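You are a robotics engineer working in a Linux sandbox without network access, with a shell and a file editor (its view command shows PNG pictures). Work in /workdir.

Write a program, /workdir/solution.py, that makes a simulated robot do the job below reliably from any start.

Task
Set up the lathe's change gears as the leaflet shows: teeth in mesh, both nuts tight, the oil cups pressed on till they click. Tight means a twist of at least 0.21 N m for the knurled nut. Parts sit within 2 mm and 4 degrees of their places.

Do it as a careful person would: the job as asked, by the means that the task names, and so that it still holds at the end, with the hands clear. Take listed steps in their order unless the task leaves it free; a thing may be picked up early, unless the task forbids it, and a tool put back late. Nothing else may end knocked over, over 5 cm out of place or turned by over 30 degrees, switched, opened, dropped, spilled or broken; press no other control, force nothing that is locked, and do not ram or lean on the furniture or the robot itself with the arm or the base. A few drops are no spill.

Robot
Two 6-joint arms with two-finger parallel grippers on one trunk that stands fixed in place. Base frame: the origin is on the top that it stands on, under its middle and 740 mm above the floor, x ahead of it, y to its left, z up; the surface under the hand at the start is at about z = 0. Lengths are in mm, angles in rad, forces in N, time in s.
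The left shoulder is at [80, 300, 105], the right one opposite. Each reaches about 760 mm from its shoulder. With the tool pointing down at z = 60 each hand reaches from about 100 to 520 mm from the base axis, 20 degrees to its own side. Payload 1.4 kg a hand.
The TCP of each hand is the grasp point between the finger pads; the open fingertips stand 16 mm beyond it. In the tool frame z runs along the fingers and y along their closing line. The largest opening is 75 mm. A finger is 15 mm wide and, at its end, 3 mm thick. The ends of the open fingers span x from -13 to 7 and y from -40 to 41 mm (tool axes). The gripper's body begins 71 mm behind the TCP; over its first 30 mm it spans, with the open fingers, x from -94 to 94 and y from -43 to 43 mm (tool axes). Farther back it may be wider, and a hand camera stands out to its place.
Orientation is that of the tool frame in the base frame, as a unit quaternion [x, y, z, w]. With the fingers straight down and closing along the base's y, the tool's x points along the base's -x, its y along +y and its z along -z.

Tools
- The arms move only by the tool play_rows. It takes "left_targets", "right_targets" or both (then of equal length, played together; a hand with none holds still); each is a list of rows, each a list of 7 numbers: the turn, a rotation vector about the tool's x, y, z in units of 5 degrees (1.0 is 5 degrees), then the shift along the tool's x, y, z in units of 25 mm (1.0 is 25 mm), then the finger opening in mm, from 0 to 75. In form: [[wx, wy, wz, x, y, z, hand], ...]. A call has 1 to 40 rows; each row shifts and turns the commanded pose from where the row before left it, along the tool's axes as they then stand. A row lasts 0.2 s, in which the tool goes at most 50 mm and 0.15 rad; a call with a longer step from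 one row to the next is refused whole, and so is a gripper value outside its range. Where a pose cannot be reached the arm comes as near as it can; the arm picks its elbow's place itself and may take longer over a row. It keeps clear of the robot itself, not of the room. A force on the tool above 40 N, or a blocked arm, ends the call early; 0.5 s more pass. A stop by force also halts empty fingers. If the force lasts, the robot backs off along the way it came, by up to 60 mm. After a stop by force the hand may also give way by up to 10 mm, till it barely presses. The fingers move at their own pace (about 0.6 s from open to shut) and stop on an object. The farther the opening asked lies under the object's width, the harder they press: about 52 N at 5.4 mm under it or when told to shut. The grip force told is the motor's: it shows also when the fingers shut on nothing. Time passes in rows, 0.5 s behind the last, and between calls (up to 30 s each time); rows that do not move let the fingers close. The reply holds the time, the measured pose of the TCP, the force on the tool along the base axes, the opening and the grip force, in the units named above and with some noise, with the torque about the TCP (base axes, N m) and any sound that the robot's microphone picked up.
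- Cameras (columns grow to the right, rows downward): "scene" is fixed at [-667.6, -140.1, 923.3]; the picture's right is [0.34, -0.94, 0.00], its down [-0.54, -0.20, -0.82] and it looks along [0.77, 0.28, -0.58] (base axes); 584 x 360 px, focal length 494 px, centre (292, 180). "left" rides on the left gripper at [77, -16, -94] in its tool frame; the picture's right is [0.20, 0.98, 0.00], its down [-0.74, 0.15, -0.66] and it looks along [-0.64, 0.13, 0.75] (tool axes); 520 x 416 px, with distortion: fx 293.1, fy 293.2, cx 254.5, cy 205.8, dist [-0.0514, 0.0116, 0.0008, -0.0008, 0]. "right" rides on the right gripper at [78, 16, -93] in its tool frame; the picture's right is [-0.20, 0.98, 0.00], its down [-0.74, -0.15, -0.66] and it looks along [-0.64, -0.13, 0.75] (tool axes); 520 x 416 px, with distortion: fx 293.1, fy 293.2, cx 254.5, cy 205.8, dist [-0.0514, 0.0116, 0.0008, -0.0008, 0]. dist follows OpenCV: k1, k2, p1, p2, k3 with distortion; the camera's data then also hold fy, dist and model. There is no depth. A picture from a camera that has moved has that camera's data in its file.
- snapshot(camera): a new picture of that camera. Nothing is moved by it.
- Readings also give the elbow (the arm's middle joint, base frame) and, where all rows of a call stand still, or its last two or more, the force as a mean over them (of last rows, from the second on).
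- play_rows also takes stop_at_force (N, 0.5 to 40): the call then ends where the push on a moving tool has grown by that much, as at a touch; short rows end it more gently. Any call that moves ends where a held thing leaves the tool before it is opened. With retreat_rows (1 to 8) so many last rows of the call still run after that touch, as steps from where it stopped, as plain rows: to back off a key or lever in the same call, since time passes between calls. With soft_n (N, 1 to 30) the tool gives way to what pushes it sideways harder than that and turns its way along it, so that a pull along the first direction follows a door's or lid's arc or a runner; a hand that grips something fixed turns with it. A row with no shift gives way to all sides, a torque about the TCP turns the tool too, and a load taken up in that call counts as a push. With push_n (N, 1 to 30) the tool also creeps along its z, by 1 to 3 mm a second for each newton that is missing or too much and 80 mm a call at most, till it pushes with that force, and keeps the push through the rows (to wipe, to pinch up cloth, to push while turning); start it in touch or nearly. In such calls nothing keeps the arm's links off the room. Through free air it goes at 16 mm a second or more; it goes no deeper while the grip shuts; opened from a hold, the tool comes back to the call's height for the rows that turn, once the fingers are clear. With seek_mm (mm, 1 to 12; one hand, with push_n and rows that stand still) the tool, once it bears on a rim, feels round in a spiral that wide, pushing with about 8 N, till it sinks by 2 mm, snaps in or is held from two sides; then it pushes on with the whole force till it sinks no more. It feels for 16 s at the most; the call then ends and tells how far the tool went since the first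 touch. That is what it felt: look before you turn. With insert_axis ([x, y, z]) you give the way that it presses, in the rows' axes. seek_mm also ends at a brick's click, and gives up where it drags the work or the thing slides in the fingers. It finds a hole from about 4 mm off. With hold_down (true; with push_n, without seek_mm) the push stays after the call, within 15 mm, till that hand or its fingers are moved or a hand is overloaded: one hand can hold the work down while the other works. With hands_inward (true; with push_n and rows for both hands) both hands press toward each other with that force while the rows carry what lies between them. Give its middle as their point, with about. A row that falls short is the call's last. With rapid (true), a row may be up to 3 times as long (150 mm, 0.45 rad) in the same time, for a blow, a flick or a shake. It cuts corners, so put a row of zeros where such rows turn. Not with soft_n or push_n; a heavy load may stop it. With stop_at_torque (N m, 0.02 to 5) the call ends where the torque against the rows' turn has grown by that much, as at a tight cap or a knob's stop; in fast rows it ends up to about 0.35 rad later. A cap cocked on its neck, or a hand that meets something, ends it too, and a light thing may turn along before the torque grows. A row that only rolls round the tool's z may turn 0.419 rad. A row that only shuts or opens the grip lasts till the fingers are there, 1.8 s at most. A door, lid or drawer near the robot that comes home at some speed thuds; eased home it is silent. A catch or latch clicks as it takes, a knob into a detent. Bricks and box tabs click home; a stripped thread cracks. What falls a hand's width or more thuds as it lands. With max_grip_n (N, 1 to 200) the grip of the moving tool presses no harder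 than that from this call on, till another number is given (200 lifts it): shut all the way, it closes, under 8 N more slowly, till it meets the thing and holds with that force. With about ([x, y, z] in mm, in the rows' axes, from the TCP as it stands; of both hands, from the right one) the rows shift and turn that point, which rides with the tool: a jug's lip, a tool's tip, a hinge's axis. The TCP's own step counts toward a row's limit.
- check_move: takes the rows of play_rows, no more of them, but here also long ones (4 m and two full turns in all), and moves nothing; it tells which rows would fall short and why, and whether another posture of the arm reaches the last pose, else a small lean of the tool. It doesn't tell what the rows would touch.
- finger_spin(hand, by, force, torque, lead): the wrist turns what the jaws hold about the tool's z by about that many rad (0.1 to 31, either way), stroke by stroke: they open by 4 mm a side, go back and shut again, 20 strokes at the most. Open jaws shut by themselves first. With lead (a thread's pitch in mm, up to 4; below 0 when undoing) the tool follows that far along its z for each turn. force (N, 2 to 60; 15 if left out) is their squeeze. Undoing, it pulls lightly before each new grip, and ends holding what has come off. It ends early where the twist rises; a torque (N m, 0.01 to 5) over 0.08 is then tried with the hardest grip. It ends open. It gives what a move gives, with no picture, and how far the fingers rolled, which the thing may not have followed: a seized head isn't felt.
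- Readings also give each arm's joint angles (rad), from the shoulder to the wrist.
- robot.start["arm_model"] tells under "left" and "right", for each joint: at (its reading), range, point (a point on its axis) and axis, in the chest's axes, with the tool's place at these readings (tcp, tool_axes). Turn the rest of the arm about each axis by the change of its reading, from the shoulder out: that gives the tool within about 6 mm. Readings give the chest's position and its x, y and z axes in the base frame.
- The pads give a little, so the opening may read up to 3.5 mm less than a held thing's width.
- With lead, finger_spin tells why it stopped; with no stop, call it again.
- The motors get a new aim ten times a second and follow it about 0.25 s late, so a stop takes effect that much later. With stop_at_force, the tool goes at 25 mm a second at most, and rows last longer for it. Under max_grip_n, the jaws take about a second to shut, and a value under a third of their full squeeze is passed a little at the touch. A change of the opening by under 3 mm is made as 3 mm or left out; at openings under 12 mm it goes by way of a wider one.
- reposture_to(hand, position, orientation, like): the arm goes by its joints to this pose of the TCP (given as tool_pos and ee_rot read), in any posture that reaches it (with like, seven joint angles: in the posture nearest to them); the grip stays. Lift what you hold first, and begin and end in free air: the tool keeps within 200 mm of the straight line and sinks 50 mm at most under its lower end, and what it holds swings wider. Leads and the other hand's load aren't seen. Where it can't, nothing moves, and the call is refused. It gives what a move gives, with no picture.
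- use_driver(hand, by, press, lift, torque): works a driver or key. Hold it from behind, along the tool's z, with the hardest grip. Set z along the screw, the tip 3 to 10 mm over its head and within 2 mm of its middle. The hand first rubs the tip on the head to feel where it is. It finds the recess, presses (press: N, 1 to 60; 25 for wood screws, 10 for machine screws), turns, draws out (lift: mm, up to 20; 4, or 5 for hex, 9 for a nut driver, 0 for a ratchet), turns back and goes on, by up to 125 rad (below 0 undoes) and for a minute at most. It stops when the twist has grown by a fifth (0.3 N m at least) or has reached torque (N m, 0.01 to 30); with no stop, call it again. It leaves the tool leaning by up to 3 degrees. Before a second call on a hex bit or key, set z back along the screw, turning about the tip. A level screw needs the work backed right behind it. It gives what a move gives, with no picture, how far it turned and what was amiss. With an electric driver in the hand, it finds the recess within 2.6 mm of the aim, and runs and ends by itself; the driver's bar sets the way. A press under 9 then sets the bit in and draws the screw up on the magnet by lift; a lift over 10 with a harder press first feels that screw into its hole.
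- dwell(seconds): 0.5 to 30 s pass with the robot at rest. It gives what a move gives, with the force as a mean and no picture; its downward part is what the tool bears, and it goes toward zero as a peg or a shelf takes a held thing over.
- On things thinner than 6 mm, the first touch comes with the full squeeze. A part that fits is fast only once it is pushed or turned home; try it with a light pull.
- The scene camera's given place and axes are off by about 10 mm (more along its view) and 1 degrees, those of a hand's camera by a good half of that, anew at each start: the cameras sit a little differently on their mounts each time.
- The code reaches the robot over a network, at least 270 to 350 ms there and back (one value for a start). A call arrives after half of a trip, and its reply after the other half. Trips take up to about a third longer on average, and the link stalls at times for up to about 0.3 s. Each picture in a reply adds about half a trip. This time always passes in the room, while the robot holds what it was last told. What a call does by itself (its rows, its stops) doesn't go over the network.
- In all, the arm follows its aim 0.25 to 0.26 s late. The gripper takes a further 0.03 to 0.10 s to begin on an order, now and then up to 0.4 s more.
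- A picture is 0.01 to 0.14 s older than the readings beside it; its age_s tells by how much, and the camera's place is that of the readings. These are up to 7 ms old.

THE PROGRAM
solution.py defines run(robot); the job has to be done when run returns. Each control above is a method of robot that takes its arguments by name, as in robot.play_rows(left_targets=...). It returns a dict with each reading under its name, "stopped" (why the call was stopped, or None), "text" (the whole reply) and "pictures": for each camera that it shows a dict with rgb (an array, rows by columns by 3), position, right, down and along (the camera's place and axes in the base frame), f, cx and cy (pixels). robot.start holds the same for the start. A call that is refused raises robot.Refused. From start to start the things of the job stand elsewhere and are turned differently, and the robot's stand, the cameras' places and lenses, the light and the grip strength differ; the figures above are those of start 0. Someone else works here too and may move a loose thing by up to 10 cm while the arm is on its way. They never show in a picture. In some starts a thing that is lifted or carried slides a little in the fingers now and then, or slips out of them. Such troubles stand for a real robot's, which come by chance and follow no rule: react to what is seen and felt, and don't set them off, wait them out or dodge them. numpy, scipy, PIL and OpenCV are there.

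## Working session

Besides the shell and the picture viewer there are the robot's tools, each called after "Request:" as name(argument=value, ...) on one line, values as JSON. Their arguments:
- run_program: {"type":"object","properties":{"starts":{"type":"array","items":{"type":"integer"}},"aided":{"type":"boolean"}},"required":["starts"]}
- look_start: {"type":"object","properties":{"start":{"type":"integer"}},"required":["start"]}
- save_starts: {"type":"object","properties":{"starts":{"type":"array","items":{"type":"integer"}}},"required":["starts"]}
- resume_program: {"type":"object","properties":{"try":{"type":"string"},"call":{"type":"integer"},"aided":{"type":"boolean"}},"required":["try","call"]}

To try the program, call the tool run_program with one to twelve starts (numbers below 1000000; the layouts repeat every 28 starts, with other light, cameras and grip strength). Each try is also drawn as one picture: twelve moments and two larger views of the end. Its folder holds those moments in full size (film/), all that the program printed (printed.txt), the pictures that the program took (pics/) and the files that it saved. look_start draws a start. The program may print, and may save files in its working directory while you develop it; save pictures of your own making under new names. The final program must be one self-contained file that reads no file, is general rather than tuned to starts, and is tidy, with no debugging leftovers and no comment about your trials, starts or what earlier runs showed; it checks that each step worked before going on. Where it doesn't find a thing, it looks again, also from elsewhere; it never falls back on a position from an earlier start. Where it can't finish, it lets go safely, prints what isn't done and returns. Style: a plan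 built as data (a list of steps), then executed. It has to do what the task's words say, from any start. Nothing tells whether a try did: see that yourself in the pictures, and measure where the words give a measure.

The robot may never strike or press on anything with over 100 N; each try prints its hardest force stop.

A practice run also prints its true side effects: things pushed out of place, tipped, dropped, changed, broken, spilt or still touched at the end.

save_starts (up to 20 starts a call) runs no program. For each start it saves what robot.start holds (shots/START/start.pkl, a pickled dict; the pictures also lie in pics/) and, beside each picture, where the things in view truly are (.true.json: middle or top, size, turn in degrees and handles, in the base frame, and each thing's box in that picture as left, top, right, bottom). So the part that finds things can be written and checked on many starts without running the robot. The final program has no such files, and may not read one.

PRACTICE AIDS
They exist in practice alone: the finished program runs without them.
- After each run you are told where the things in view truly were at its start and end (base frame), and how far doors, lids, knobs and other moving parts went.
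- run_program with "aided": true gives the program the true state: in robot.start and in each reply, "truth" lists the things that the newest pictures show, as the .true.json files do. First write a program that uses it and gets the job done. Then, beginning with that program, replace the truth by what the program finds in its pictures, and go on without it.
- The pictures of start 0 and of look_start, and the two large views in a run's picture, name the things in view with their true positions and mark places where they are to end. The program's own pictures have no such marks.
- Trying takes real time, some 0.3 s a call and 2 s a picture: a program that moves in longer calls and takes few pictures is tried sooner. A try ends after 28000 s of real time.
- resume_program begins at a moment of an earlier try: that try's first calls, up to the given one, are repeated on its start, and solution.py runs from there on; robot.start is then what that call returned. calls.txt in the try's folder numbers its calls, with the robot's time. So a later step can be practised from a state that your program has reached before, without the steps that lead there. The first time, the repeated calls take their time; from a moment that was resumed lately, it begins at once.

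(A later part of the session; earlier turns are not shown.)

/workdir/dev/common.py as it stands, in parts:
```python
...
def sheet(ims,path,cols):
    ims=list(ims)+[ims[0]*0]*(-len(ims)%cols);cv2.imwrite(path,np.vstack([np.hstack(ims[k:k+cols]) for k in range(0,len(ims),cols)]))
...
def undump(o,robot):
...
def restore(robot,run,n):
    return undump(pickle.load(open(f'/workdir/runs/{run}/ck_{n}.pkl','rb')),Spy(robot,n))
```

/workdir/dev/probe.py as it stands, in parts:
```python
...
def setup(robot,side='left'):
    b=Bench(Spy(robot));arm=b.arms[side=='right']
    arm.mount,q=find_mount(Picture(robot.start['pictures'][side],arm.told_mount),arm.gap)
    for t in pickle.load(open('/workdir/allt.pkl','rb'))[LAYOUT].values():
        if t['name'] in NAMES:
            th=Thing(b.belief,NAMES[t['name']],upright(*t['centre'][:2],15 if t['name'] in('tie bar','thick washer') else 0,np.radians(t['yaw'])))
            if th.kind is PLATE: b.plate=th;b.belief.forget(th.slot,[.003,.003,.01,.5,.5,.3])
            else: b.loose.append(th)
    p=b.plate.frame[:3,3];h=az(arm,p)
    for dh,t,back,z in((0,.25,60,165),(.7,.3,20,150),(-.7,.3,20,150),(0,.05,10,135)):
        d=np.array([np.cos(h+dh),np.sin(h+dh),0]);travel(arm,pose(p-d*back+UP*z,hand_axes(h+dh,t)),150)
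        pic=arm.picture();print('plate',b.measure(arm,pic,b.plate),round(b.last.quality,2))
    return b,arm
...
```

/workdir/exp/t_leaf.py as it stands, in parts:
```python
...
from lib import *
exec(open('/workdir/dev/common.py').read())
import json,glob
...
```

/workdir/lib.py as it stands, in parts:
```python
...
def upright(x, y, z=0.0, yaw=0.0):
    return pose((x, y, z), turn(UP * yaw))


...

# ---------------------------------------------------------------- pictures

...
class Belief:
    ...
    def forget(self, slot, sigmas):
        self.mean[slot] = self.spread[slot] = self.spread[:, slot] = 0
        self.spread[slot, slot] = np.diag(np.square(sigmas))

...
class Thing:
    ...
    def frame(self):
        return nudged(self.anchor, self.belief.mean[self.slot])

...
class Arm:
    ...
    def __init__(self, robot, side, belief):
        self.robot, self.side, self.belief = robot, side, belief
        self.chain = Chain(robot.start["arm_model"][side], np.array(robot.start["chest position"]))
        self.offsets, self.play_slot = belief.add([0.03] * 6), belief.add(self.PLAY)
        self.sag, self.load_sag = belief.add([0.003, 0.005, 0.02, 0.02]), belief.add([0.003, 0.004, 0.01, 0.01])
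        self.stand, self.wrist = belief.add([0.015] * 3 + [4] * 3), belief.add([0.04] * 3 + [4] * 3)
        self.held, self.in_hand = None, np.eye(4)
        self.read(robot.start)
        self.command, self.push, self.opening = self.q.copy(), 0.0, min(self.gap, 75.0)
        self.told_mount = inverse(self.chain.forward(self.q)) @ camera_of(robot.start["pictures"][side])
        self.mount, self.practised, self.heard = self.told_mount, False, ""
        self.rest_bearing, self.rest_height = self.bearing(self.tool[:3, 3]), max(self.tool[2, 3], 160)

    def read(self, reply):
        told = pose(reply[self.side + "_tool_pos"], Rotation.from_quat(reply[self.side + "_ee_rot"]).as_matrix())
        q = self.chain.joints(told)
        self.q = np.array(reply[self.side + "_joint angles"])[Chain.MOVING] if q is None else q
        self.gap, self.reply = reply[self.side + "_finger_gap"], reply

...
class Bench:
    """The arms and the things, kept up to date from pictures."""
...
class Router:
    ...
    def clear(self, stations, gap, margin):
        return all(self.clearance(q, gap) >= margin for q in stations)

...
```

Request:
run_program(starts=[4,9,39,40,69,71,101,104,133,166], aided=true)

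```text
start 4: the program ran to its end; ended at 46 s after 33 calls; force stops 0; side effects: none; picture: runs/042_start4/film.png
truly, at the start (base frame, mm): gear plate middle [299.0, 173.0, 53.0], turned -137.0 degrees; flanged bushing middle [150.0, 190.0, 26.0], turned 26.0 degrees; flanged bushing middle [460.0, 477.0, 26.0], turned 80.0 degrees; flanged bushing middle [333.0, 372.0, 26.0], turned -146.0 degrees; small steel gear middle [400.0, 314.0, 12.0], turned -114.0 degrees; large iron gear middle [188.0, 22.0, 14.0], turned -137.0 degrees; small brass gear middle [539.0, 509.0, 12.0], turned 122.0 degrees; large fiber gear middle [535.0, 211.0, 12.0], turned 141.0 degrees; spacer middle [183.0, -115.0, 12.0], turned -103.0 degrees; spacer middle [-6.0, -105.0, 12.0], turned -102.0 degrees; tie bar middle [409.0, 115.0, 19.0], turned -135.0 degrees; thick washer middle [320.0, 26.0, 17.0], turned -135.0 degrees; thick washer middle [270.0, -8.0, 17.0], turned -134.0 degrees; knurled nut middle [188.0, 235.0, 7.0], turned 15.0 degrees; knurled nut middle [77.0, 140.0, 7.0], turned -38.0 degrees; oil cup middle [310.0, 323.0, 9.0], turned -109.0 degrees
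truly, at the end (base frame, mm): gear plate middle [299.0, 173.0, 53.0], turned -137.0 degrees; flanged bushing middle [150.0, 190.0, 26.0], turned 26.0 degrees; flanged bushing middle [460.0, 477.0, 26.0], turned 80.0 degrees; flanged bushing middle [333.0, 372.0, 26.0], turned -146.0 degrees; small steel gear middle [400.0, 314.0, 12.0], turned -114.0 degrees; large iron gear middle [188.0, 22.0, 14.0], turned -137.0 degrees; small brass gear middle [539.0, 509.0, 12.0], turned 122.0 degrees; large fiber gear middle [535.0, 211.0, 12.0], turned 141.0 degrees; spacer middle [183.0, -115.0, 12.0], turned -103.0 degrees; spacer middle [-6.0, -105.0, 12.0], turned -102.0 degrees; tie bar middle [409.0, 115.0, 19.0], turned -135.0 degrees; thick washer middle [320.0, 26.0, 17.0], turned -135.0 degrees; thick washer middle [270.0, -8.0, 17.0], turned -134.0 degrees; knurled nut middle [188.0, 235.0, 7.0], turned 15.0 degrees; knurled nut middle [77.0, 140.0, 7.0], turned -38.0 degrees; oil cup middle [310.0, 323.0, 9.0], turned -109.0 degrees
[np.True_, np.True_]

main left [301.7 170.4   0. ] -137.90525257349822 17.7

start 9: the program ran to its end; ended at 51 s after 35 calls; force stops 0; side effects: none; picture: runs/042_start9/film.png
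truly, at the start (base frame, mm): gear plate middle [402.0, -187.0, 53.0], turned -44.0 degrees; flanged bushing middle [165.0, -75.0, 26.0], turned -136.0 degrees; flanged bushing middle [168.0, 2.0, 26.0], turned 84.0 degrees; flanged bushing middle [88.0, 38.0, 26.0], turned -131.0 degrees; small steel gear middle [362.0, -333.0, 12.0], turned -122.0 degrees; large iron gear middle [558.0, -309.0, 14.0], turned -42.0 degrees; small brass gear middle [236.0, -31.0, 12.0], turned 17.0 degrees; large fiber gear middle [323.0, 59.0, 12.0], turned -51.0 degrees; spacer middle [588.0, -403.0, 12.0], turned 130.0 degrees; spacer middle [441.0, -406.0, 12.0], turned -107.0 degrees; tie bar middle [451.0, -97.0, 19.0], turned -43.0 degrees; thick washer middle [541.0, -175.0, 17.0], turned -45.0 degrees; thick washer middle [580.0, -215.0, 17.0], turned -45.0 degrees; knurled nut middle [522.0, -424.0, 7.0], turned 151.0 degrees; knurled nut middle [600.0, -548.0, 7.0], turned 58.0 degrees; oil cup middle [320.0, -396.0, 9.0], turned -37.0 degrees
truly, at the end (base frame, mm): gear plate middle [402.0, -187.0, 53.0], turned -44.0 degrees; flanged bushing middle [165.0, -75.0, 26.0], turned -136.0 degrees; flanged bushing middle [168.0, 2.0, 26.0], turned 84.0 degrees; flanged bushing middle [88.0, 38.0, 26.0], turned -131.0 degrees; small steel gear middle [362.0, -333.0, 12.0], turned -122.0 degrees; large iron gear middle [558.0, -309.0, 14.0], turned -42.0 degrees; small brass gear middle [236.0, -31.0, 12.0], turned 17.0 degrees; large fiber gear middle [323.0, 59.0, 12.0], turned -51.0 degrees; spacer middle [588.0, -403.0, 12.0], turned 130.0 degrees; spacer middle [441.0, -406.0, 12.0], turned -107.0 degrees; tie bar middle [451.0, -97.0, 19.0], turned -43.0 degrees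; thick washer middle [541.0, -175.0, 17.0], turned -45.0 degrees; thick washer middle [580.0, -215.0, 17.0], turned -45.0 degrees; knurled nut middle [522.0, -424.0, 7.0], turned 151.0 degrees; knurled nut middle [600.0, -548.0, 7.0], turned 58.0 degrees; oil cup middle [320.0, -396.0, 9.0], turned -37.0 degrees
[np.True_, np.True_]

main right [ 397.5 -181.5   -0. ] -42.71152855306055 22.2

start 39: the program ran to its end; ended at 43 s after 33 calls; force stops 0; side effects: none; picture: runs/042_start39/film.png
truly, at the start (base frame, mm): gear plate middle [287.0, 195.0, 53.0], turned -135.0 degrees; flanged bushing middle [269.0, 354.0, 26.0], turned -16.0 degrees; flanged bushing middle [547.0, 262.0, 26.0], turned 89.0 degrees; flanged bushing middle [429.0, 361.0, 26.0], turned 45.0 degrees; small steel gear middle [234.0, 441.0, 12.0], turned -172.0 degrees; large iron gear middle [148.0, 78.0, 14.0], turned -132.0 degrees; small brass gear middle [347.0, 514.0, 12.0], turned 43.0 degrees; large fiber gear middle [596.0, 352.0, 12.0], turned -126.0 degrees; spacer middle [208.0, -180.0, 12.0], turned 19.0 degrees; spacer middle [284.0, -142.0, 12.0], turned -71.0 degrees; tie bar middle [409.0, 115.0, 19.0], turned -135.0 degrees; thick washer middle [320.0, 26.0, 17.0], turned -135.0 degrees; thick washer middle [280.0, -14.0, 17.0], turned -135.0 degrees; knurled nut middle [129.0, -47.0, 7.0], turned 2.0 degrees; knurled nut middle [217.0, 34.0, 7.0], turned -39.0 degrees; oil cup middle [173.0, 301.0, 9.0], turned 111.0 degrees
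truly, at the end (base frame, mm): gear plate middle [287.0, 195.0, 53.0], turned -135.0 degrees; flanged bushing middle [269.0, 354.0, 26.0], turned -16.0 degrees; flanged bushing middle [547.0, 262.0, 26.0], turned 89.0 degrees; flanged bushing middle [429.0, 361.0, 26.0], turned 45.0 degrees; small steel gear middle [234.0, 441.0, 12.0], turned -172.0 degrees; large iron gear middle [148.0, 78.0, 14.0], turned -132.0 degrees; small brass gear middle [347.0, 514.0, 12.0], turned 43.0 degrees; large fiber gear middle [596.0, 352.0, 12.0], turned -126.0 degrees; spacer middle [208.0, -180.0, 12.0], turned 19.0 degrees; spacer middle [284.0, -142.0, 12.0], turned -71.0 degrees; tie bar middle [409.0, 115.0, 19.0], turned -135.0 degrees; thick washer middle [320.0, 26.0, 17.0], turned -135.0 degrees; thick washer middle [280.0, -14.0, 17.0], turned -135.0 degrees; knurled nut middle [129.0, -47.0, 7.0], turned 2.0 degrees; knurled nut middle [217.0, 34.0, 7.0], turned -39.0 degrees; oil cup middle [173.0, 301.0, 9.0], turned 111.0 degrees
[np.True_, np.True_]

main left [292.9 194.5   0. ] -133.84488442417586 17.2

start 40: the program ran to its end; ended at 52 s after 37 calls; force stops 0; side effects: none; picture: runs/042_start40/film.png
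truly, at the start (base frame, mm): gear plate middle [362.0, 197.0, 53.0], turned -130.0 degrees; flanged bushing middle [626.0, 405.0, 26.0], turned 41.0 degrees; flanged bushing middle [506.0, 414.0, 26.0], turned -85.0 degrees; small steel gear middle [463.0, 504.0, 12.0], turned 140.0 degrees; large iron gear middle [220.0, 64.0, 14.0], turned 138.0 degrees; small brass gear middle [543.0, 283.0, 12.0], turned 168.0 degrees; large fiber gear middle [704.0, 286.0, 12.0], turned 82.0 degrees; spacer middle [231.0, -75.0, 12.0], turned 117.0 degrees; spacer middle [243.0, 306.0, 12.0], turned 168.0 degrees; tie bar middle [479.0, 115.0, 19.0], turned -135.0 degrees; thick washer middle [391.0, 26.0, 17.0], turned -135.0 degrees; thick washer middle [351.0, -14.0, 17.0], turned -135.0 degrees; knurled nut middle [147.0, -134.0, 7.0], turned 39.0 degrees; knurled nut middle [309.0, 324.0, 7.0], turned -127.0 degrees; oil cup middle [574.0, 428.0, 9.0], turned -107.0 degrees; oil cup middle [401.0, 372.0, 9.0], turned -86.0 degrees
truly, at the end (base frame, mm): gear plate middle [362.0, 197.0, 53.0], turned -130.0 degrees; flanged bushing middle [626.0, 405.0, 26.0], turned 41.0 degrees; flanged bushing middle [506.0, 414.0, 26.0], turned -85.0 degrees; small steel gear middle [463.0, 504.0, 12.0], turned 140.0 degrees; large iron gear middle [220.0, 64.0, 14.0], turned 138.0 degrees; small brass gear middle [543.0, 283.0, 12.0], turned 168.0 degrees; large fiber gear middle [704.0, 286.0, 12.0], turned 82.0 degrees; spacer middle [231.0, -75.0, 12.0], turned 117.0 degrees; spacer middle [243.0, 306.0, 12.0], turned 168.0 degrees; tie bar middle [479.0, 115.0, 19.0], turned -135.0 degrees; thick washer middle [391.0, 26.0, 17.0], turned -135.0 degrees; thick washer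 middle [351.0, -14.0, 17.0], turned -135.0 degrees; knurled nut middle [147.0, -134.0, 7.0], turned 39.0 degrees; knurled nut middle [309.0, 324.0, 7.0], turned -127.0 degrees; oil cup middle [574.0, 428.0, 9.0], turned -107.0 degrees; oil cup middle [401.0, 372.0, 9.0], turned -86.0 degrees
[np.True_, np.True_]

main left [355.6 194.2   0. ] -130.63381103561323 23.7

start 69: the program ran to its end; ended at 30 s after 21 calls; force stops 0; side effects: none; picture: runs/042_start69/film.png
truly, at the start (base frame, mm): gear plate middle [336.0, -126.0, 53.0], turned -47.0 degrees; flanged bushing middle [26.0, 101.0, 26.0], turned -80.0 degrees; flanged bushing middle [154.0, 183.0, 26.0], turned -26.0 degrees; small steel gear middle [186.0, -128.0, 12.0], turned -131.0 degrees; large iron gear middle [567.0, -246.0, 14.0], turned 31.0 degrees; large fiber gear middle [191.0, 18.0, 12.0], turned -63.0 degrees; spacer middle [447.0, -234.0, 12.0], turned -126.0 degrees; spacer middle [485.0, -416.0, 12.0], turned -11.0 degrees; tie bar middle [380.0, -16.0, 19.0], turned -45.0 degrees; thick washer middle [469.0, -104.0, 17.0], turned -45.0 degrees; thick washer middle [506.0, -152.0, 17.0], turned -48.0 degrees; oil cup middle [97.0, 75.0, 9.0], turned -180.0 degrees; oil cup middle [433.0, -329.0, 9.0], turned 66.0 degrees; oil cup middle [311.0, -223.0, 9.0], turned 173.0 degrees; gear blanks carton middle [198.0, 481.0, 50.0], turned -40.0 degrees; leaflet middle [589.0, 4.0, 133.0], turned -50.0 degrees
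truly, at the end (base frame, mm): gear plate middle [336.0, -126.0, 53.0], turned -47.0 degrees; flanged bushing middle [26.0, 101.0, 26.0], turned -80.0 degrees; flanged bushing middle [154.0, 183.0, 26.0], turned -26.0 degrees; small steel gear middle [186.0, -128.0, 12.0], turned -131.0 degrees; large iron gear middle [567.0, -246.0, 14.0], turned 31.0 degrees; large fiber gear middle [191.0, 18.0, 12.0], turned -63.0 degrees; spacer middle [447.0, -234.0, 12.0], turned -126.0 degrees; spacer middle [485.0, -416.0, 12.0], turned -11.0 degrees; tie bar middle [380.0, -16.0, 19.0], turned -45.0 degrees; thick washer middle [469.0, -104.0, 17.0], turned -45.0 degrees; thick washer middle [506.0, -152.0, 17.0], turned -48.0 degrees; oil cup middle [97.0, 75.0, 9.0], turned -180.0 degrees; oil cup middle [433.0, -329.0, 9.0], turned 66.0 degrees; oil cup middle [311.0, -223.0, 9.0], turned 173.0 degrees; gear blanks carton middle [198.0, 481.0, 50.0], turned -40.0 degrees
[np.True_, np.True_]

main right [ 350.4 -118.3    0. ] -45.23014093238778 18.3
-0.7 no way
-0.1 no way
0.5 no way
1.1 no way
1.7 no way
2.2 no way

start 71: the program ran to its end; ended at 32 s after 21 calls; force stops 0; side effects: none; picture: runs/042_start71/film.png
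truly, at the start (base frame, mm): gear plate middle [374.0, 172.0, 53.0], turned -140.0 degrees; flanged bushing middle [231.0, 273.0, 26.0], turned -110.0 degrees; flanged bushing middle [416.0, 349.0, 26.0], turned 152.0 degrees; flanged bushing middle [594.0, 391.0, 26.0], turned -56.0 degrees; small steel gear middle [319.0, 271.0, 12.0], turned 51.0 degrees; large iron gear middle [257.0, 22.0, 14.0], turned -132.0 degrees; small brass gear middle [271.0, 329.0, 12.0], turned 46.0 degrees; large fiber gear middle [639.0, 286.0, 12.0], turned 139.0 degrees; spacer middle [111.0, 56.0, 12.0], turned -125.0 degrees; spacer middle [251.0, -153.0, 12.0], turned -76.0 degrees; tie bar middle [479.0, 115.0, 19.0], turned -135.0 degrees; thick washer middle [391.0, 26.0, 17.0], turned -135.0 degrees; thick washer middle [351.0, -13.0, 17.0], turned -136.0 degrees; knurled nut middle [153.0, 281.0, 7.0], turned 10.0 degrees; knurled nut middle [169.0, 100.0, 7.0], turned 24.0 degrees; oil cup middle [519.0, 65.0, 9.0], turned 115.0 degrees
truly, at the end (base frame, mm): gear plate middle [374.0, 172.0, 53.0], turned -140.0 degrees; flanged bushing middle [231.0, 273.0, 26.0], turned -110.0 degrees; flanged bushing middle [416.0, 349.0, 26.0], turned 152.0 degrees; flanged bushing middle [594.0, 391.0, 26.0], turned -56.0 degrees; small steel gear middle [319.0, 271.0, 12.0], turned 51.0 degrees; large iron gear middle [257.0, 22.0, 14.0], turned -132.0 degrees; small brass gear middle [271.0, 329.0, 12.0], turned 46.0 degrees; large fiber gear middle [639.0, 286.0, 12.0], turned 139.0 degrees; spacer middle [111.0, 56.0, 12.0], turned -125.0 degrees; spacer middle [251.0, -153.0, 12.0], turned -76.0 degrees; tie bar middle [479.0, 115.0, 19.0], turned -135.0 degrees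; thick washer middle [391.0, 26.0, 17.0], turned -135.0 degrees; thick washer middle [351.0, -13.0, 17.0], turned -136.0 degrees; knurled nut middle [153.0, 281.0, 7.0], turned 10.0 degrees; knurled nut middle [169.0, 100.0, 7.0], turned 24.0 degrees; oil cup middle [519.0, 65.0, 9.0], turned 115.0 degrees
[np.True_, np.True_]

main left [401.8 165.8   0. ] -142.25733694044666 19.1
-0.7 no way
-0.1 no way
0.5 no way
1.1 no way
1.7 no way
2.2 no way

start 101: the program ran to its end; ended at 51 s after 33 calls; force stops 0; side effects: none; picture: runs/042_start101/film.png
truly, at the start (base frame, mm): gear plate middle [239.0, 104.0, 53.0], turned -135.0 degrees; flanged bushing middle [298.0, 281.0, 26.0], turned 160.0 degrees; flanged bushing middle [195.0, 243.0, 26.0], turned 42.0 degrees; flanged bushing middle [567.0, 181.0, 26.0], turned -99.0 degrees; small steel gear middle [311.0, 409.0, 12.0], turned -85.0 degrees; large iron gear middle [-89.0, -109.0, 14.0], turned -91.0 degrees; small brass gear middle [507.0, 348.0, 12.0], turned -141.0 degrees; large fiber gear middle [418.0, 227.0, 12.0], turned -19.0 degrees; spacer middle [112.0, -104.0, 12.0], turned 78.0 degrees; spacer middle [56.0, 60.0, 12.0], turned -29.0 degrees; tie bar middle [337.0, 39.0, 19.0], turned -130.0 degrees; thick washer middle [210.0, -91.0, 17.0], turned -137.0 degrees; knurled nut middle [139.0, -7.0, 7.0], turned 159.0 degrees; knurled nut middle [96.0, 102.0, 7.0], turned 168.0 degrees; oil cup middle [17.0, 171.0, 9.0], turned 105.0 degrees; oil cup middle [446.0, 100.0, 9.0], turned 59.0 degrees
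truly, at the end (base frame, mm): gear plate middle [239.0, 104.0, 53.0], turned -135.0 degrees; flanged bushing middle [298.0, 281.0, 26.0], turned 160.0 degrees; flanged bushing middle [195.0, 243.0, 26.0], turned 42.0 degrees; flanged bushing middle [567.0, 181.0, 26.0], turned -99.0 degrees; small steel gear middle [311.0, 409.0, 12.0], turned -85.0 degrees; large iron gear middle [-89.0, -109.0, 14.0], turned -91.0 degrees; small brass gear middle [507.0, 348.0, 12.0], turned -141.0 degrees; large fiber gear middle [418.0, 227.0, 12.0], turned -19.0 degrees; spacer middle [112.0, -104.0, 12.0], turned 78.0 degrees; spacer middle [56.0, 60.0, 12.0], turned -29.0 degrees; tie bar middle [337.0, 39.0, 19.0], turned -130.0 degrees; thick washer middle [210.0, -91.0, 17.0], turned -137.0 degrees; knurled nut middle [139.0, -7.0, 7.0], turned 159.0 degrees; knurled nut middle [96.0, 102.0, 7.0], turned 168.0 degrees; oil cup middle [17.0, 171.0, 9.0], turned 105.0 degrees; oil cup middle [138.0, 204.0, 9.0], turned 29.0 degrees
[np.True_, np.True_]

main left [230.4  87.9  -0. ] -138.870120960076 19.4

start 104: the program ran to its end; ended at 44 s after 33 calls; force stops 0; side effects: none; picture: runs/042_start104/film.png
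truly, at the start (base frame, mm): gear plate middle [260.0, 318.0, 53.0], turned 136.0 degrees; flanged bushing middle [429.0, 519.0, 26.0], turned 11.0 degrees; flanged bushing middle [534.0, 376.0, 26.0], turned -36.0 degrees; flanged bushing middle [433.0, 371.0, 26.0], turned -155.0 degrees; small steel gear middle [473.0, 294.0, 12.0], turned -178.0 degrees; large iron gear middle [235.0, 135.0, 14.0], turned 58.0 degrees; small brass gear middle [632.0, 385.0, 12.0], turned 43.0 degrees; large fiber gear middle [592.0, 233.0, 12.0], turned 39.0 degrees; spacer middle [104.0, 25.0, 12.0], turned 171.0 degrees; spacer middle [130.0, -86.0, 12.0], turned 154.0 degrees; tie bar middle [444.0, 79.0, 19.0], turned -135.0 degrees; thick washer middle [348.0, -6.0, 17.0], turned -138.0 degrees; knurled nut middle [230.0, -49.0, 7.0], turned 101.0 degrees; knurled nut middle [363.0, 158.0, 7.0], turned 57.0 degrees; oil cup middle [395.0, 342.0, 9.0], turned -136.0 degrees; oil cup middle [146.0, 195.0, 9.0], turned -61.0 degrees
truly, at the end (base frame, mm): gear plate middle [260.0, 318.0, 53.0], turned 136.0 degrees; flanged bushing middle [429.0, 519.0, 26.0], turned 11.0 degrees; flanged bushing middle [534.0, 376.0, 26.0], turned -36.0 degrees; flanged bushing middle [433.0, 371.0, 26.0], turned -155.0 degrees; small steel gear middle [473.0, 294.0, 12.0], turned -178.0 degrees; large iron gear middle [235.0, 135.0, 14.0], turned 58.0 degrees; small brass gear middle [632.0, 385.0, 12.0], turned 43.0 degrees; large fiber gear middle [592.0, 233.0, 12.0], turned 39.0 degrees; spacer middle [104.0, 25.0, 12.0], turned 171.0 degrees; tie bar middle [444.0, 79.0, 19.0], turned -135.0 degrees; thick washer middle [315.0, -49.0, 17.0], turned -135.0 degrees; knurled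 nut middle [363.0, 158.0, 7.0], turned 57.0 degrees; oil cup middle [395.0, 342.0, 9.0], turned -136.0 degrees; oil cup middle [146.0, 195.0, 9.0], turned -61.0 degrees; oil cup middle [417.0, 242.0, 9.0], turned -26.0 degrees; gear grease tin middle [233.0, -445.0, 43.0], turned -135.0 degrees
[np.True_, np.True_]

main left [259.1 314.9  -0. ] 134.7718766784286 17.7

start 133: the program ran to its end; ended at 38 s after 25 calls; force stops 0; side effects: none; picture: runs/042_start133/film.png
truly, at the start (base frame, mm): gear plate middle [374.0, 163.0, 53.0], turned -140.0 degrees; flanged bushing middle [298.0, 419.0, 26.0], turned 47.0 degrees; flanged bushing middle [554.0, 220.0, 26.0], turned 143.0 degrees; flanged bushing middle [593.0, 247.0, 26.0], turned 126.0 degrees; small steel gear middle [591.0, 427.0, 12.0], turned 119.0 degrees; large iron gear middle [205.0, -113.0, 14.0], turned -23.0 degrees; small brass gear middle [438.0, 525.0, 12.0], turned -153.0 degrees; large fiber gear middle [725.0, 309.0, 12.0], turned -47.0 degrees; spacer middle [324.0, 274.0, 12.0], turned -104.0 degrees; spacer middle [317.0, -58.0, 12.0], turned -65.0 degrees; tie bar middle [479.0, 115.0, 19.0], turned -135.0 degrees; thick washer middle [391.0, 26.0, 17.0], turned -135.0 degrees; thick washer middle [351.0, -14.0, 17.0], turned -135.0 degrees; knurled nut middle [225.0, 16.0, 7.0], turned 46.0 degrees; knurled nut middle [210.0, 179.0, 7.0], turned 80.0 degrees; oil cup middle [109.0, 187.0, 9.0], turned 8.0 degrees
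truly, at the end (base frame, mm): gear plate middle [374.0, 163.0, 53.0], turned -140.0 degrees; flanged bushing middle [298.0, 419.0, 26.0], turned 47.0 degrees; flanged bushing middle [554.0, 220.0, 26.0], turned 143.0 degrees; flanged bushing middle [593.0, 247.0, 26.0], turned 126.0 degrees; small steel gear middle [591.0, 427.0, 12.0], turned 119.0 degrees; large iron gear middle [205.0, -113.0, 14.0], turned -23.0 degrees; small brass gear middle [438.0, 525.0, 12.0], turned -153.0 degrees; large fiber gear middle [725.0, 309.0, 12.0], turned -47.0 degrees; spacer middle [324.0, 274.0, 12.0], turned -104.0 degrees; spacer middle [317.0, -58.0, 12.0], turned -65.0 degrees; tie bar middle [479.0, 115.0, 19.0], turned -135.0 degrees; thick washer middle [391.0, 26.0, 17.0], turned -135.0 degrees; thick washer middle [351.0, -14.0, 17.0], turned -135.0 degrees; knurled nut middle [225.0, 16.0, 7.0], turned 46.0 degrees; knurled nut middle [210.0, 179.0, 7.0], turned 80.0 degrees; oil cup middle [109.0, 187.0, 9.0], turned 8.0 degrees
[np.True_, np.True_]

main left [397.2 162.5   0. ] -140.04925236627764 25.3
-0.7 no way
-0.1 no way
0.5 no way
1.1 no way
1.7 no way
2.2 no way

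start 166: the program ran to its end; ended at 48 s after 33 calls; force stops 0; side effects: none; picture: runs/042_start166/film.png
truly, at the start (base frame, mm): gear plate middle [354.0, 155.0, 53.0], turned -139.0 degrees; flanged bushing middle [468.0, 288.0, 26.0], turned -104.0 degrees; flanged bushing middle [522.0, 461.0, 26.0], turned -20.0 degrees; flanged bushing middle [515.0, 530.0, 26.0], turned -109.0 degrees; small steel gear middle [426.0, 354.0, 12.0], turned 132.0 degrees; large iron gear middle [223.0, 3.0, 14.0], turned -148.0 degrees; small brass gear middle [544.0, 379.0, 12.0], turned 51.0 degrees; large fiber gear middle [704.0, 298.0, 12.0], turned 18.0 degrees; spacer middle [140.0, 97.0, 12.0], turned 160.0 degrees; spacer middle [289.0, -81.0, 12.0], turned 169.0 degrees; tie bar middle [479.0, 115.0, 19.0], turned -135.0 degrees; thick washer middle [391.0, 26.0, 17.0], turned -135.0 degrees; thick washer middle [351.0, -14.0, 17.0], turned -135.0 degrees; knurled nut middle [257.0, 315.0, 7.0], turned 110.0 degrees; knurled nut middle [230.0, -152.0, 7.0], turned 49.0 degrees; oil cup middle [349.0, 416.0, 9.0], turned -69.0 degrees
truly, at the end (base frame, mm): gear plate middle [354.0, 155.0, 53.0], turned -139.0 degrees; flanged bushing middle [468.0, 288.0, 26.0], turned -104.0 degrees; flanged bushing middle [522.0, 461.0, 26.0], turned -20.0 degrees; flanged bushing middle [515.0, 530.0, 26.0], turned -109.0 degrees; small steel gear middle [426.0, 354.0, 12.0], turned 132.0 degrees; large iron gear middle [223.0, 3.0, 14.0], turned -148.0 degrees; small brass gear middle [544.0, 379.0, 12.0], turned 51.0 degrees; large fiber gear middle [704.0, 298.0, 12.0], turned 18.0 degrees; spacer middle [140.0, 97.0, 12.0],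 turned 160.0 degrees; spacer middle [289.0, -81.0, 12.0], turned 169.0 degrees; tie bar middle [479.0, 115.0, 19.0], turned -135.0 degrees; thick washer middle [391.0, 26.0, 17.0], turned -135.0 degrees; thick washer middle [351.0, -14.0, 17.0], turned -135.0 degrees; knurled nut middle [257.0, 315.0, 7.0], turned 110.0 degrees; knurled nut middle [230.0, -152.0, 7.0], turned 49.0 degrees; oil cup middle [349.0, 416.0, 9.0], turned -69.0 degrees
[np.True_, np.True_]

main left [358.4 158.3   0. ] -136.62555856122796 18.9
```

```bash
cd /workdir && cat > exp/replay.py <<'E'
import sys;sys.path.insert(0,'/workdir')
from lib import *
exec(open('/workdir/dev/common.py').read())
import glob
ALL=pickle.load(open('/workdir/allt.pkl','rb'))
RUNS=sorted(glob.glob('/workdir/runs/04[12]_*'),key=lambda d:int(d.split('start')[1]))
class Fake:
    def snapshot(s,camera):
        return {'pictures':{camera:dict(s.e['data'][camera],rgb=s.e['rgb'])}}
def load(d):
    LOG,old,start=pickle.load(open(d+'/survey.pkl','rb'));r=Fake();n=int(d.split('start')[1])
    r.start=dict(start,pictures={e['side']:e['data'][e['side']] for e in LOG[1:3]})
    b=Bench(r)
    for a,o in zip(b.arms,old['arms']): a.told_mount=o['told_mount'];a.mount=o['mount'];a.q=[e['q'] for e in LOG if e['side']==a.side][0];a.gap=0
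    T=[]
    for t in [t for e in LOG for t in e['truth'] or []]+list(ALL[n%28].values()):
        if not any(u['name']==t['name'] and np.linalg.norm(np.subtract(u['centre'],t['centre']))<15 for u in T): T.append(t)
    return b,LOG,T,n
def look(b,e):
    b.robot.e=e;arm={a.side:a for a in b.arms}.get(e['side'])
    if arm: arm.gap=e['gap'];b.belief.forget(arm.play_slot,arm.PLAY)
    return arm,b.look(arm)
def tframe(t): return upright(*t['centre'][:2],15 if t['name'] in('tie bar','thick washer') else 0,np.radians(t['yaw']))
E
cat > exp/t_a.py <<'E'
exec(open('/workdir/exp/replay.py').read())
for d in RUNS:
    old=undump(pickle.load(open(d+'/survey.pkl','rb'))[1],None);a=[a for a in old.arms if a.practised][0];m=old.belief.mean
    b,LOG,T,n=load(d);t=[t for t in T if t['name']=='gear plate'][0]
    print(n,len(LOG),len(T),'err',old.plate.frame[:2,3]-t['centre'][:2],'off',m[a.offsets]*1000,'sag',m[a.sag]*1000,'stand',m[a.stand]*np.r_[[1000]*3,1,1,1],'wrist',m[a.wrist]*np.r_[[1000]*3,1,1,1])
b,LOG,T,n=load(RUNS[5]);ims=[]
for e in LOG[3:15]:
    arm,p=look(b,e);im=p.rgb[::-1,::-1,::-1].copy();im[~p.clear[::-1,::-1]]//=3;ims.append(cv2.resize(im,None,fx=.75,fy=.75,interpolation=cv2.INTER_AREA))
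sheet(ims,'view/a.png',4)
E
python exp/t_a.py
```

```text
4 17 18 err [ 0.3 -3.9] off [ -3.1   5.6   0.1  -5.8 -22.7   9.5] sag [0.3 0.9 7.  0.3] stand [  4.1 -16.5   0.8   0.    0.   -0.7] wrist [  0.8  -0.5 -11.9  -1.9  -1.   -0.3]
9 18 17 err [-5.6  4.8] off [ -7.9   0.   -1.4  14.9 -50.9  -3.7] sag [0.8 1.8 4.1 0.7] stand [ -3.2 -13.7  -2.    0.1  -0.1  -0.4] wrist [ 2.3  5.3  3.7 -2.3  0.3 -0.6]
16 17 19 err [-2.   3.8] off [ -0.7  -2.5   1.    3.6  12.3 -13.2] sag [0.8 1.8 5.1 2.8] stand [  2.  -13.8   0.2  -0.   -0.1  -0.3] wrist [-4.1  3.9 14.2 -2.   1.5 -1. ]
22 17 16 err [-2.1 -0.1] off [-1.8  2.5 -3.2 10.6  3.7 15.6] sag [1.5 0.4 1.3 0.6] stand [ -0.1 -17.9   0.5   0.   -0.   -0.4] wrist [  0.   -1.  -24.   -0.2  -0.9   0.3]
39 17 17 err [ 5.  -0.8] off [  1.   -0.6  -7.5 -17.8  -1.   -7.8] sag [ 0.9 -0.3  7.5  0.2] stand [ 2.9 -9.2 -0.2 -0.1  0.  -0.1] wrist [ 0.7  5.9 12.5 -0.8  0.1  0.2]
40 19 18 err [-8.   2.3] off [-10.5  -3.5   2.1  23.2 -30.8 -20.5] sag [1.1 1.5 5.5 3.9] stand [ -0.1 -13.8   2.6   0.1   0.   -0.5] wrist [-2.   5.5 34.7 -0.8  2.2 -0.1]
69 11 20 err [ 8.2 15.1] off [  8.4  13.8  -8.7 -30.3 -72.2  20.3] sag [-0.1 -1.3 -3.8  4.4] stand [ -6.6 -16.7   2.1   0.   -0.2  -1.3] wrist [ 2.5 -0.9 23.9 -1.5  1.2  1.8]
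71 11 16 err [25.6 -7.5] off [  9.2   8.2 -27.9 -65.7 -12.4   5.8] sag [ 0.2 -4.6 -2.   0.2] stand [ 5.6 -1.5 -2.3 -0.3  0.2 -2.1] wrist [ -4.1  -0.6 -13.9  -1.9  -0.3   2.7]
101 17 19 err [-21.8 -11. ] off [ -2.6  -1.6  12.6  44.5 -80.2  25.8] sag [0.8 3.6 3.3 5. ] stand [  9.9 -11.5   0.7   0.3  -0.    1.8] wrist [ -3.5   1.7 -33.3  -1.1  -1.7  -2.6]
104 17 18 err [-1.7 -3.5] off [ 2.1  6.8  0.9  8.3 -9.4 16. ] sag [ 0.3  0.1 10.2  0.6] stand [  1.8 -17.2  -0.5   0.    0.    2. ] wrist [ -1.6   0.1 -24.3  -1.8  -0.3   2.4]
133 13 17 err [20.3  4.8] off [-21.    1.5  -8.4 -59.5 -62.2 -64.9] sag [-0.9 -0.5  1.3  0.1] stand [  3.2 -13.3   5.2  -0.2   0.1  -1.2] wrist [-2.   9.2 69.3 -1.7  2.9  2.4]
166 17 20 err [4.5 3.2] off [  3.7  -2.9  -8.2 -13.   19.6 -20.4] sag [0.8 0.8 7.5 0. ] stand [ 0.8 -7.1 -0.9 -0.1 -0.  -0.5] wrist [-1.5  0.1 25.2 -1.4  1.6 -0.1]
```

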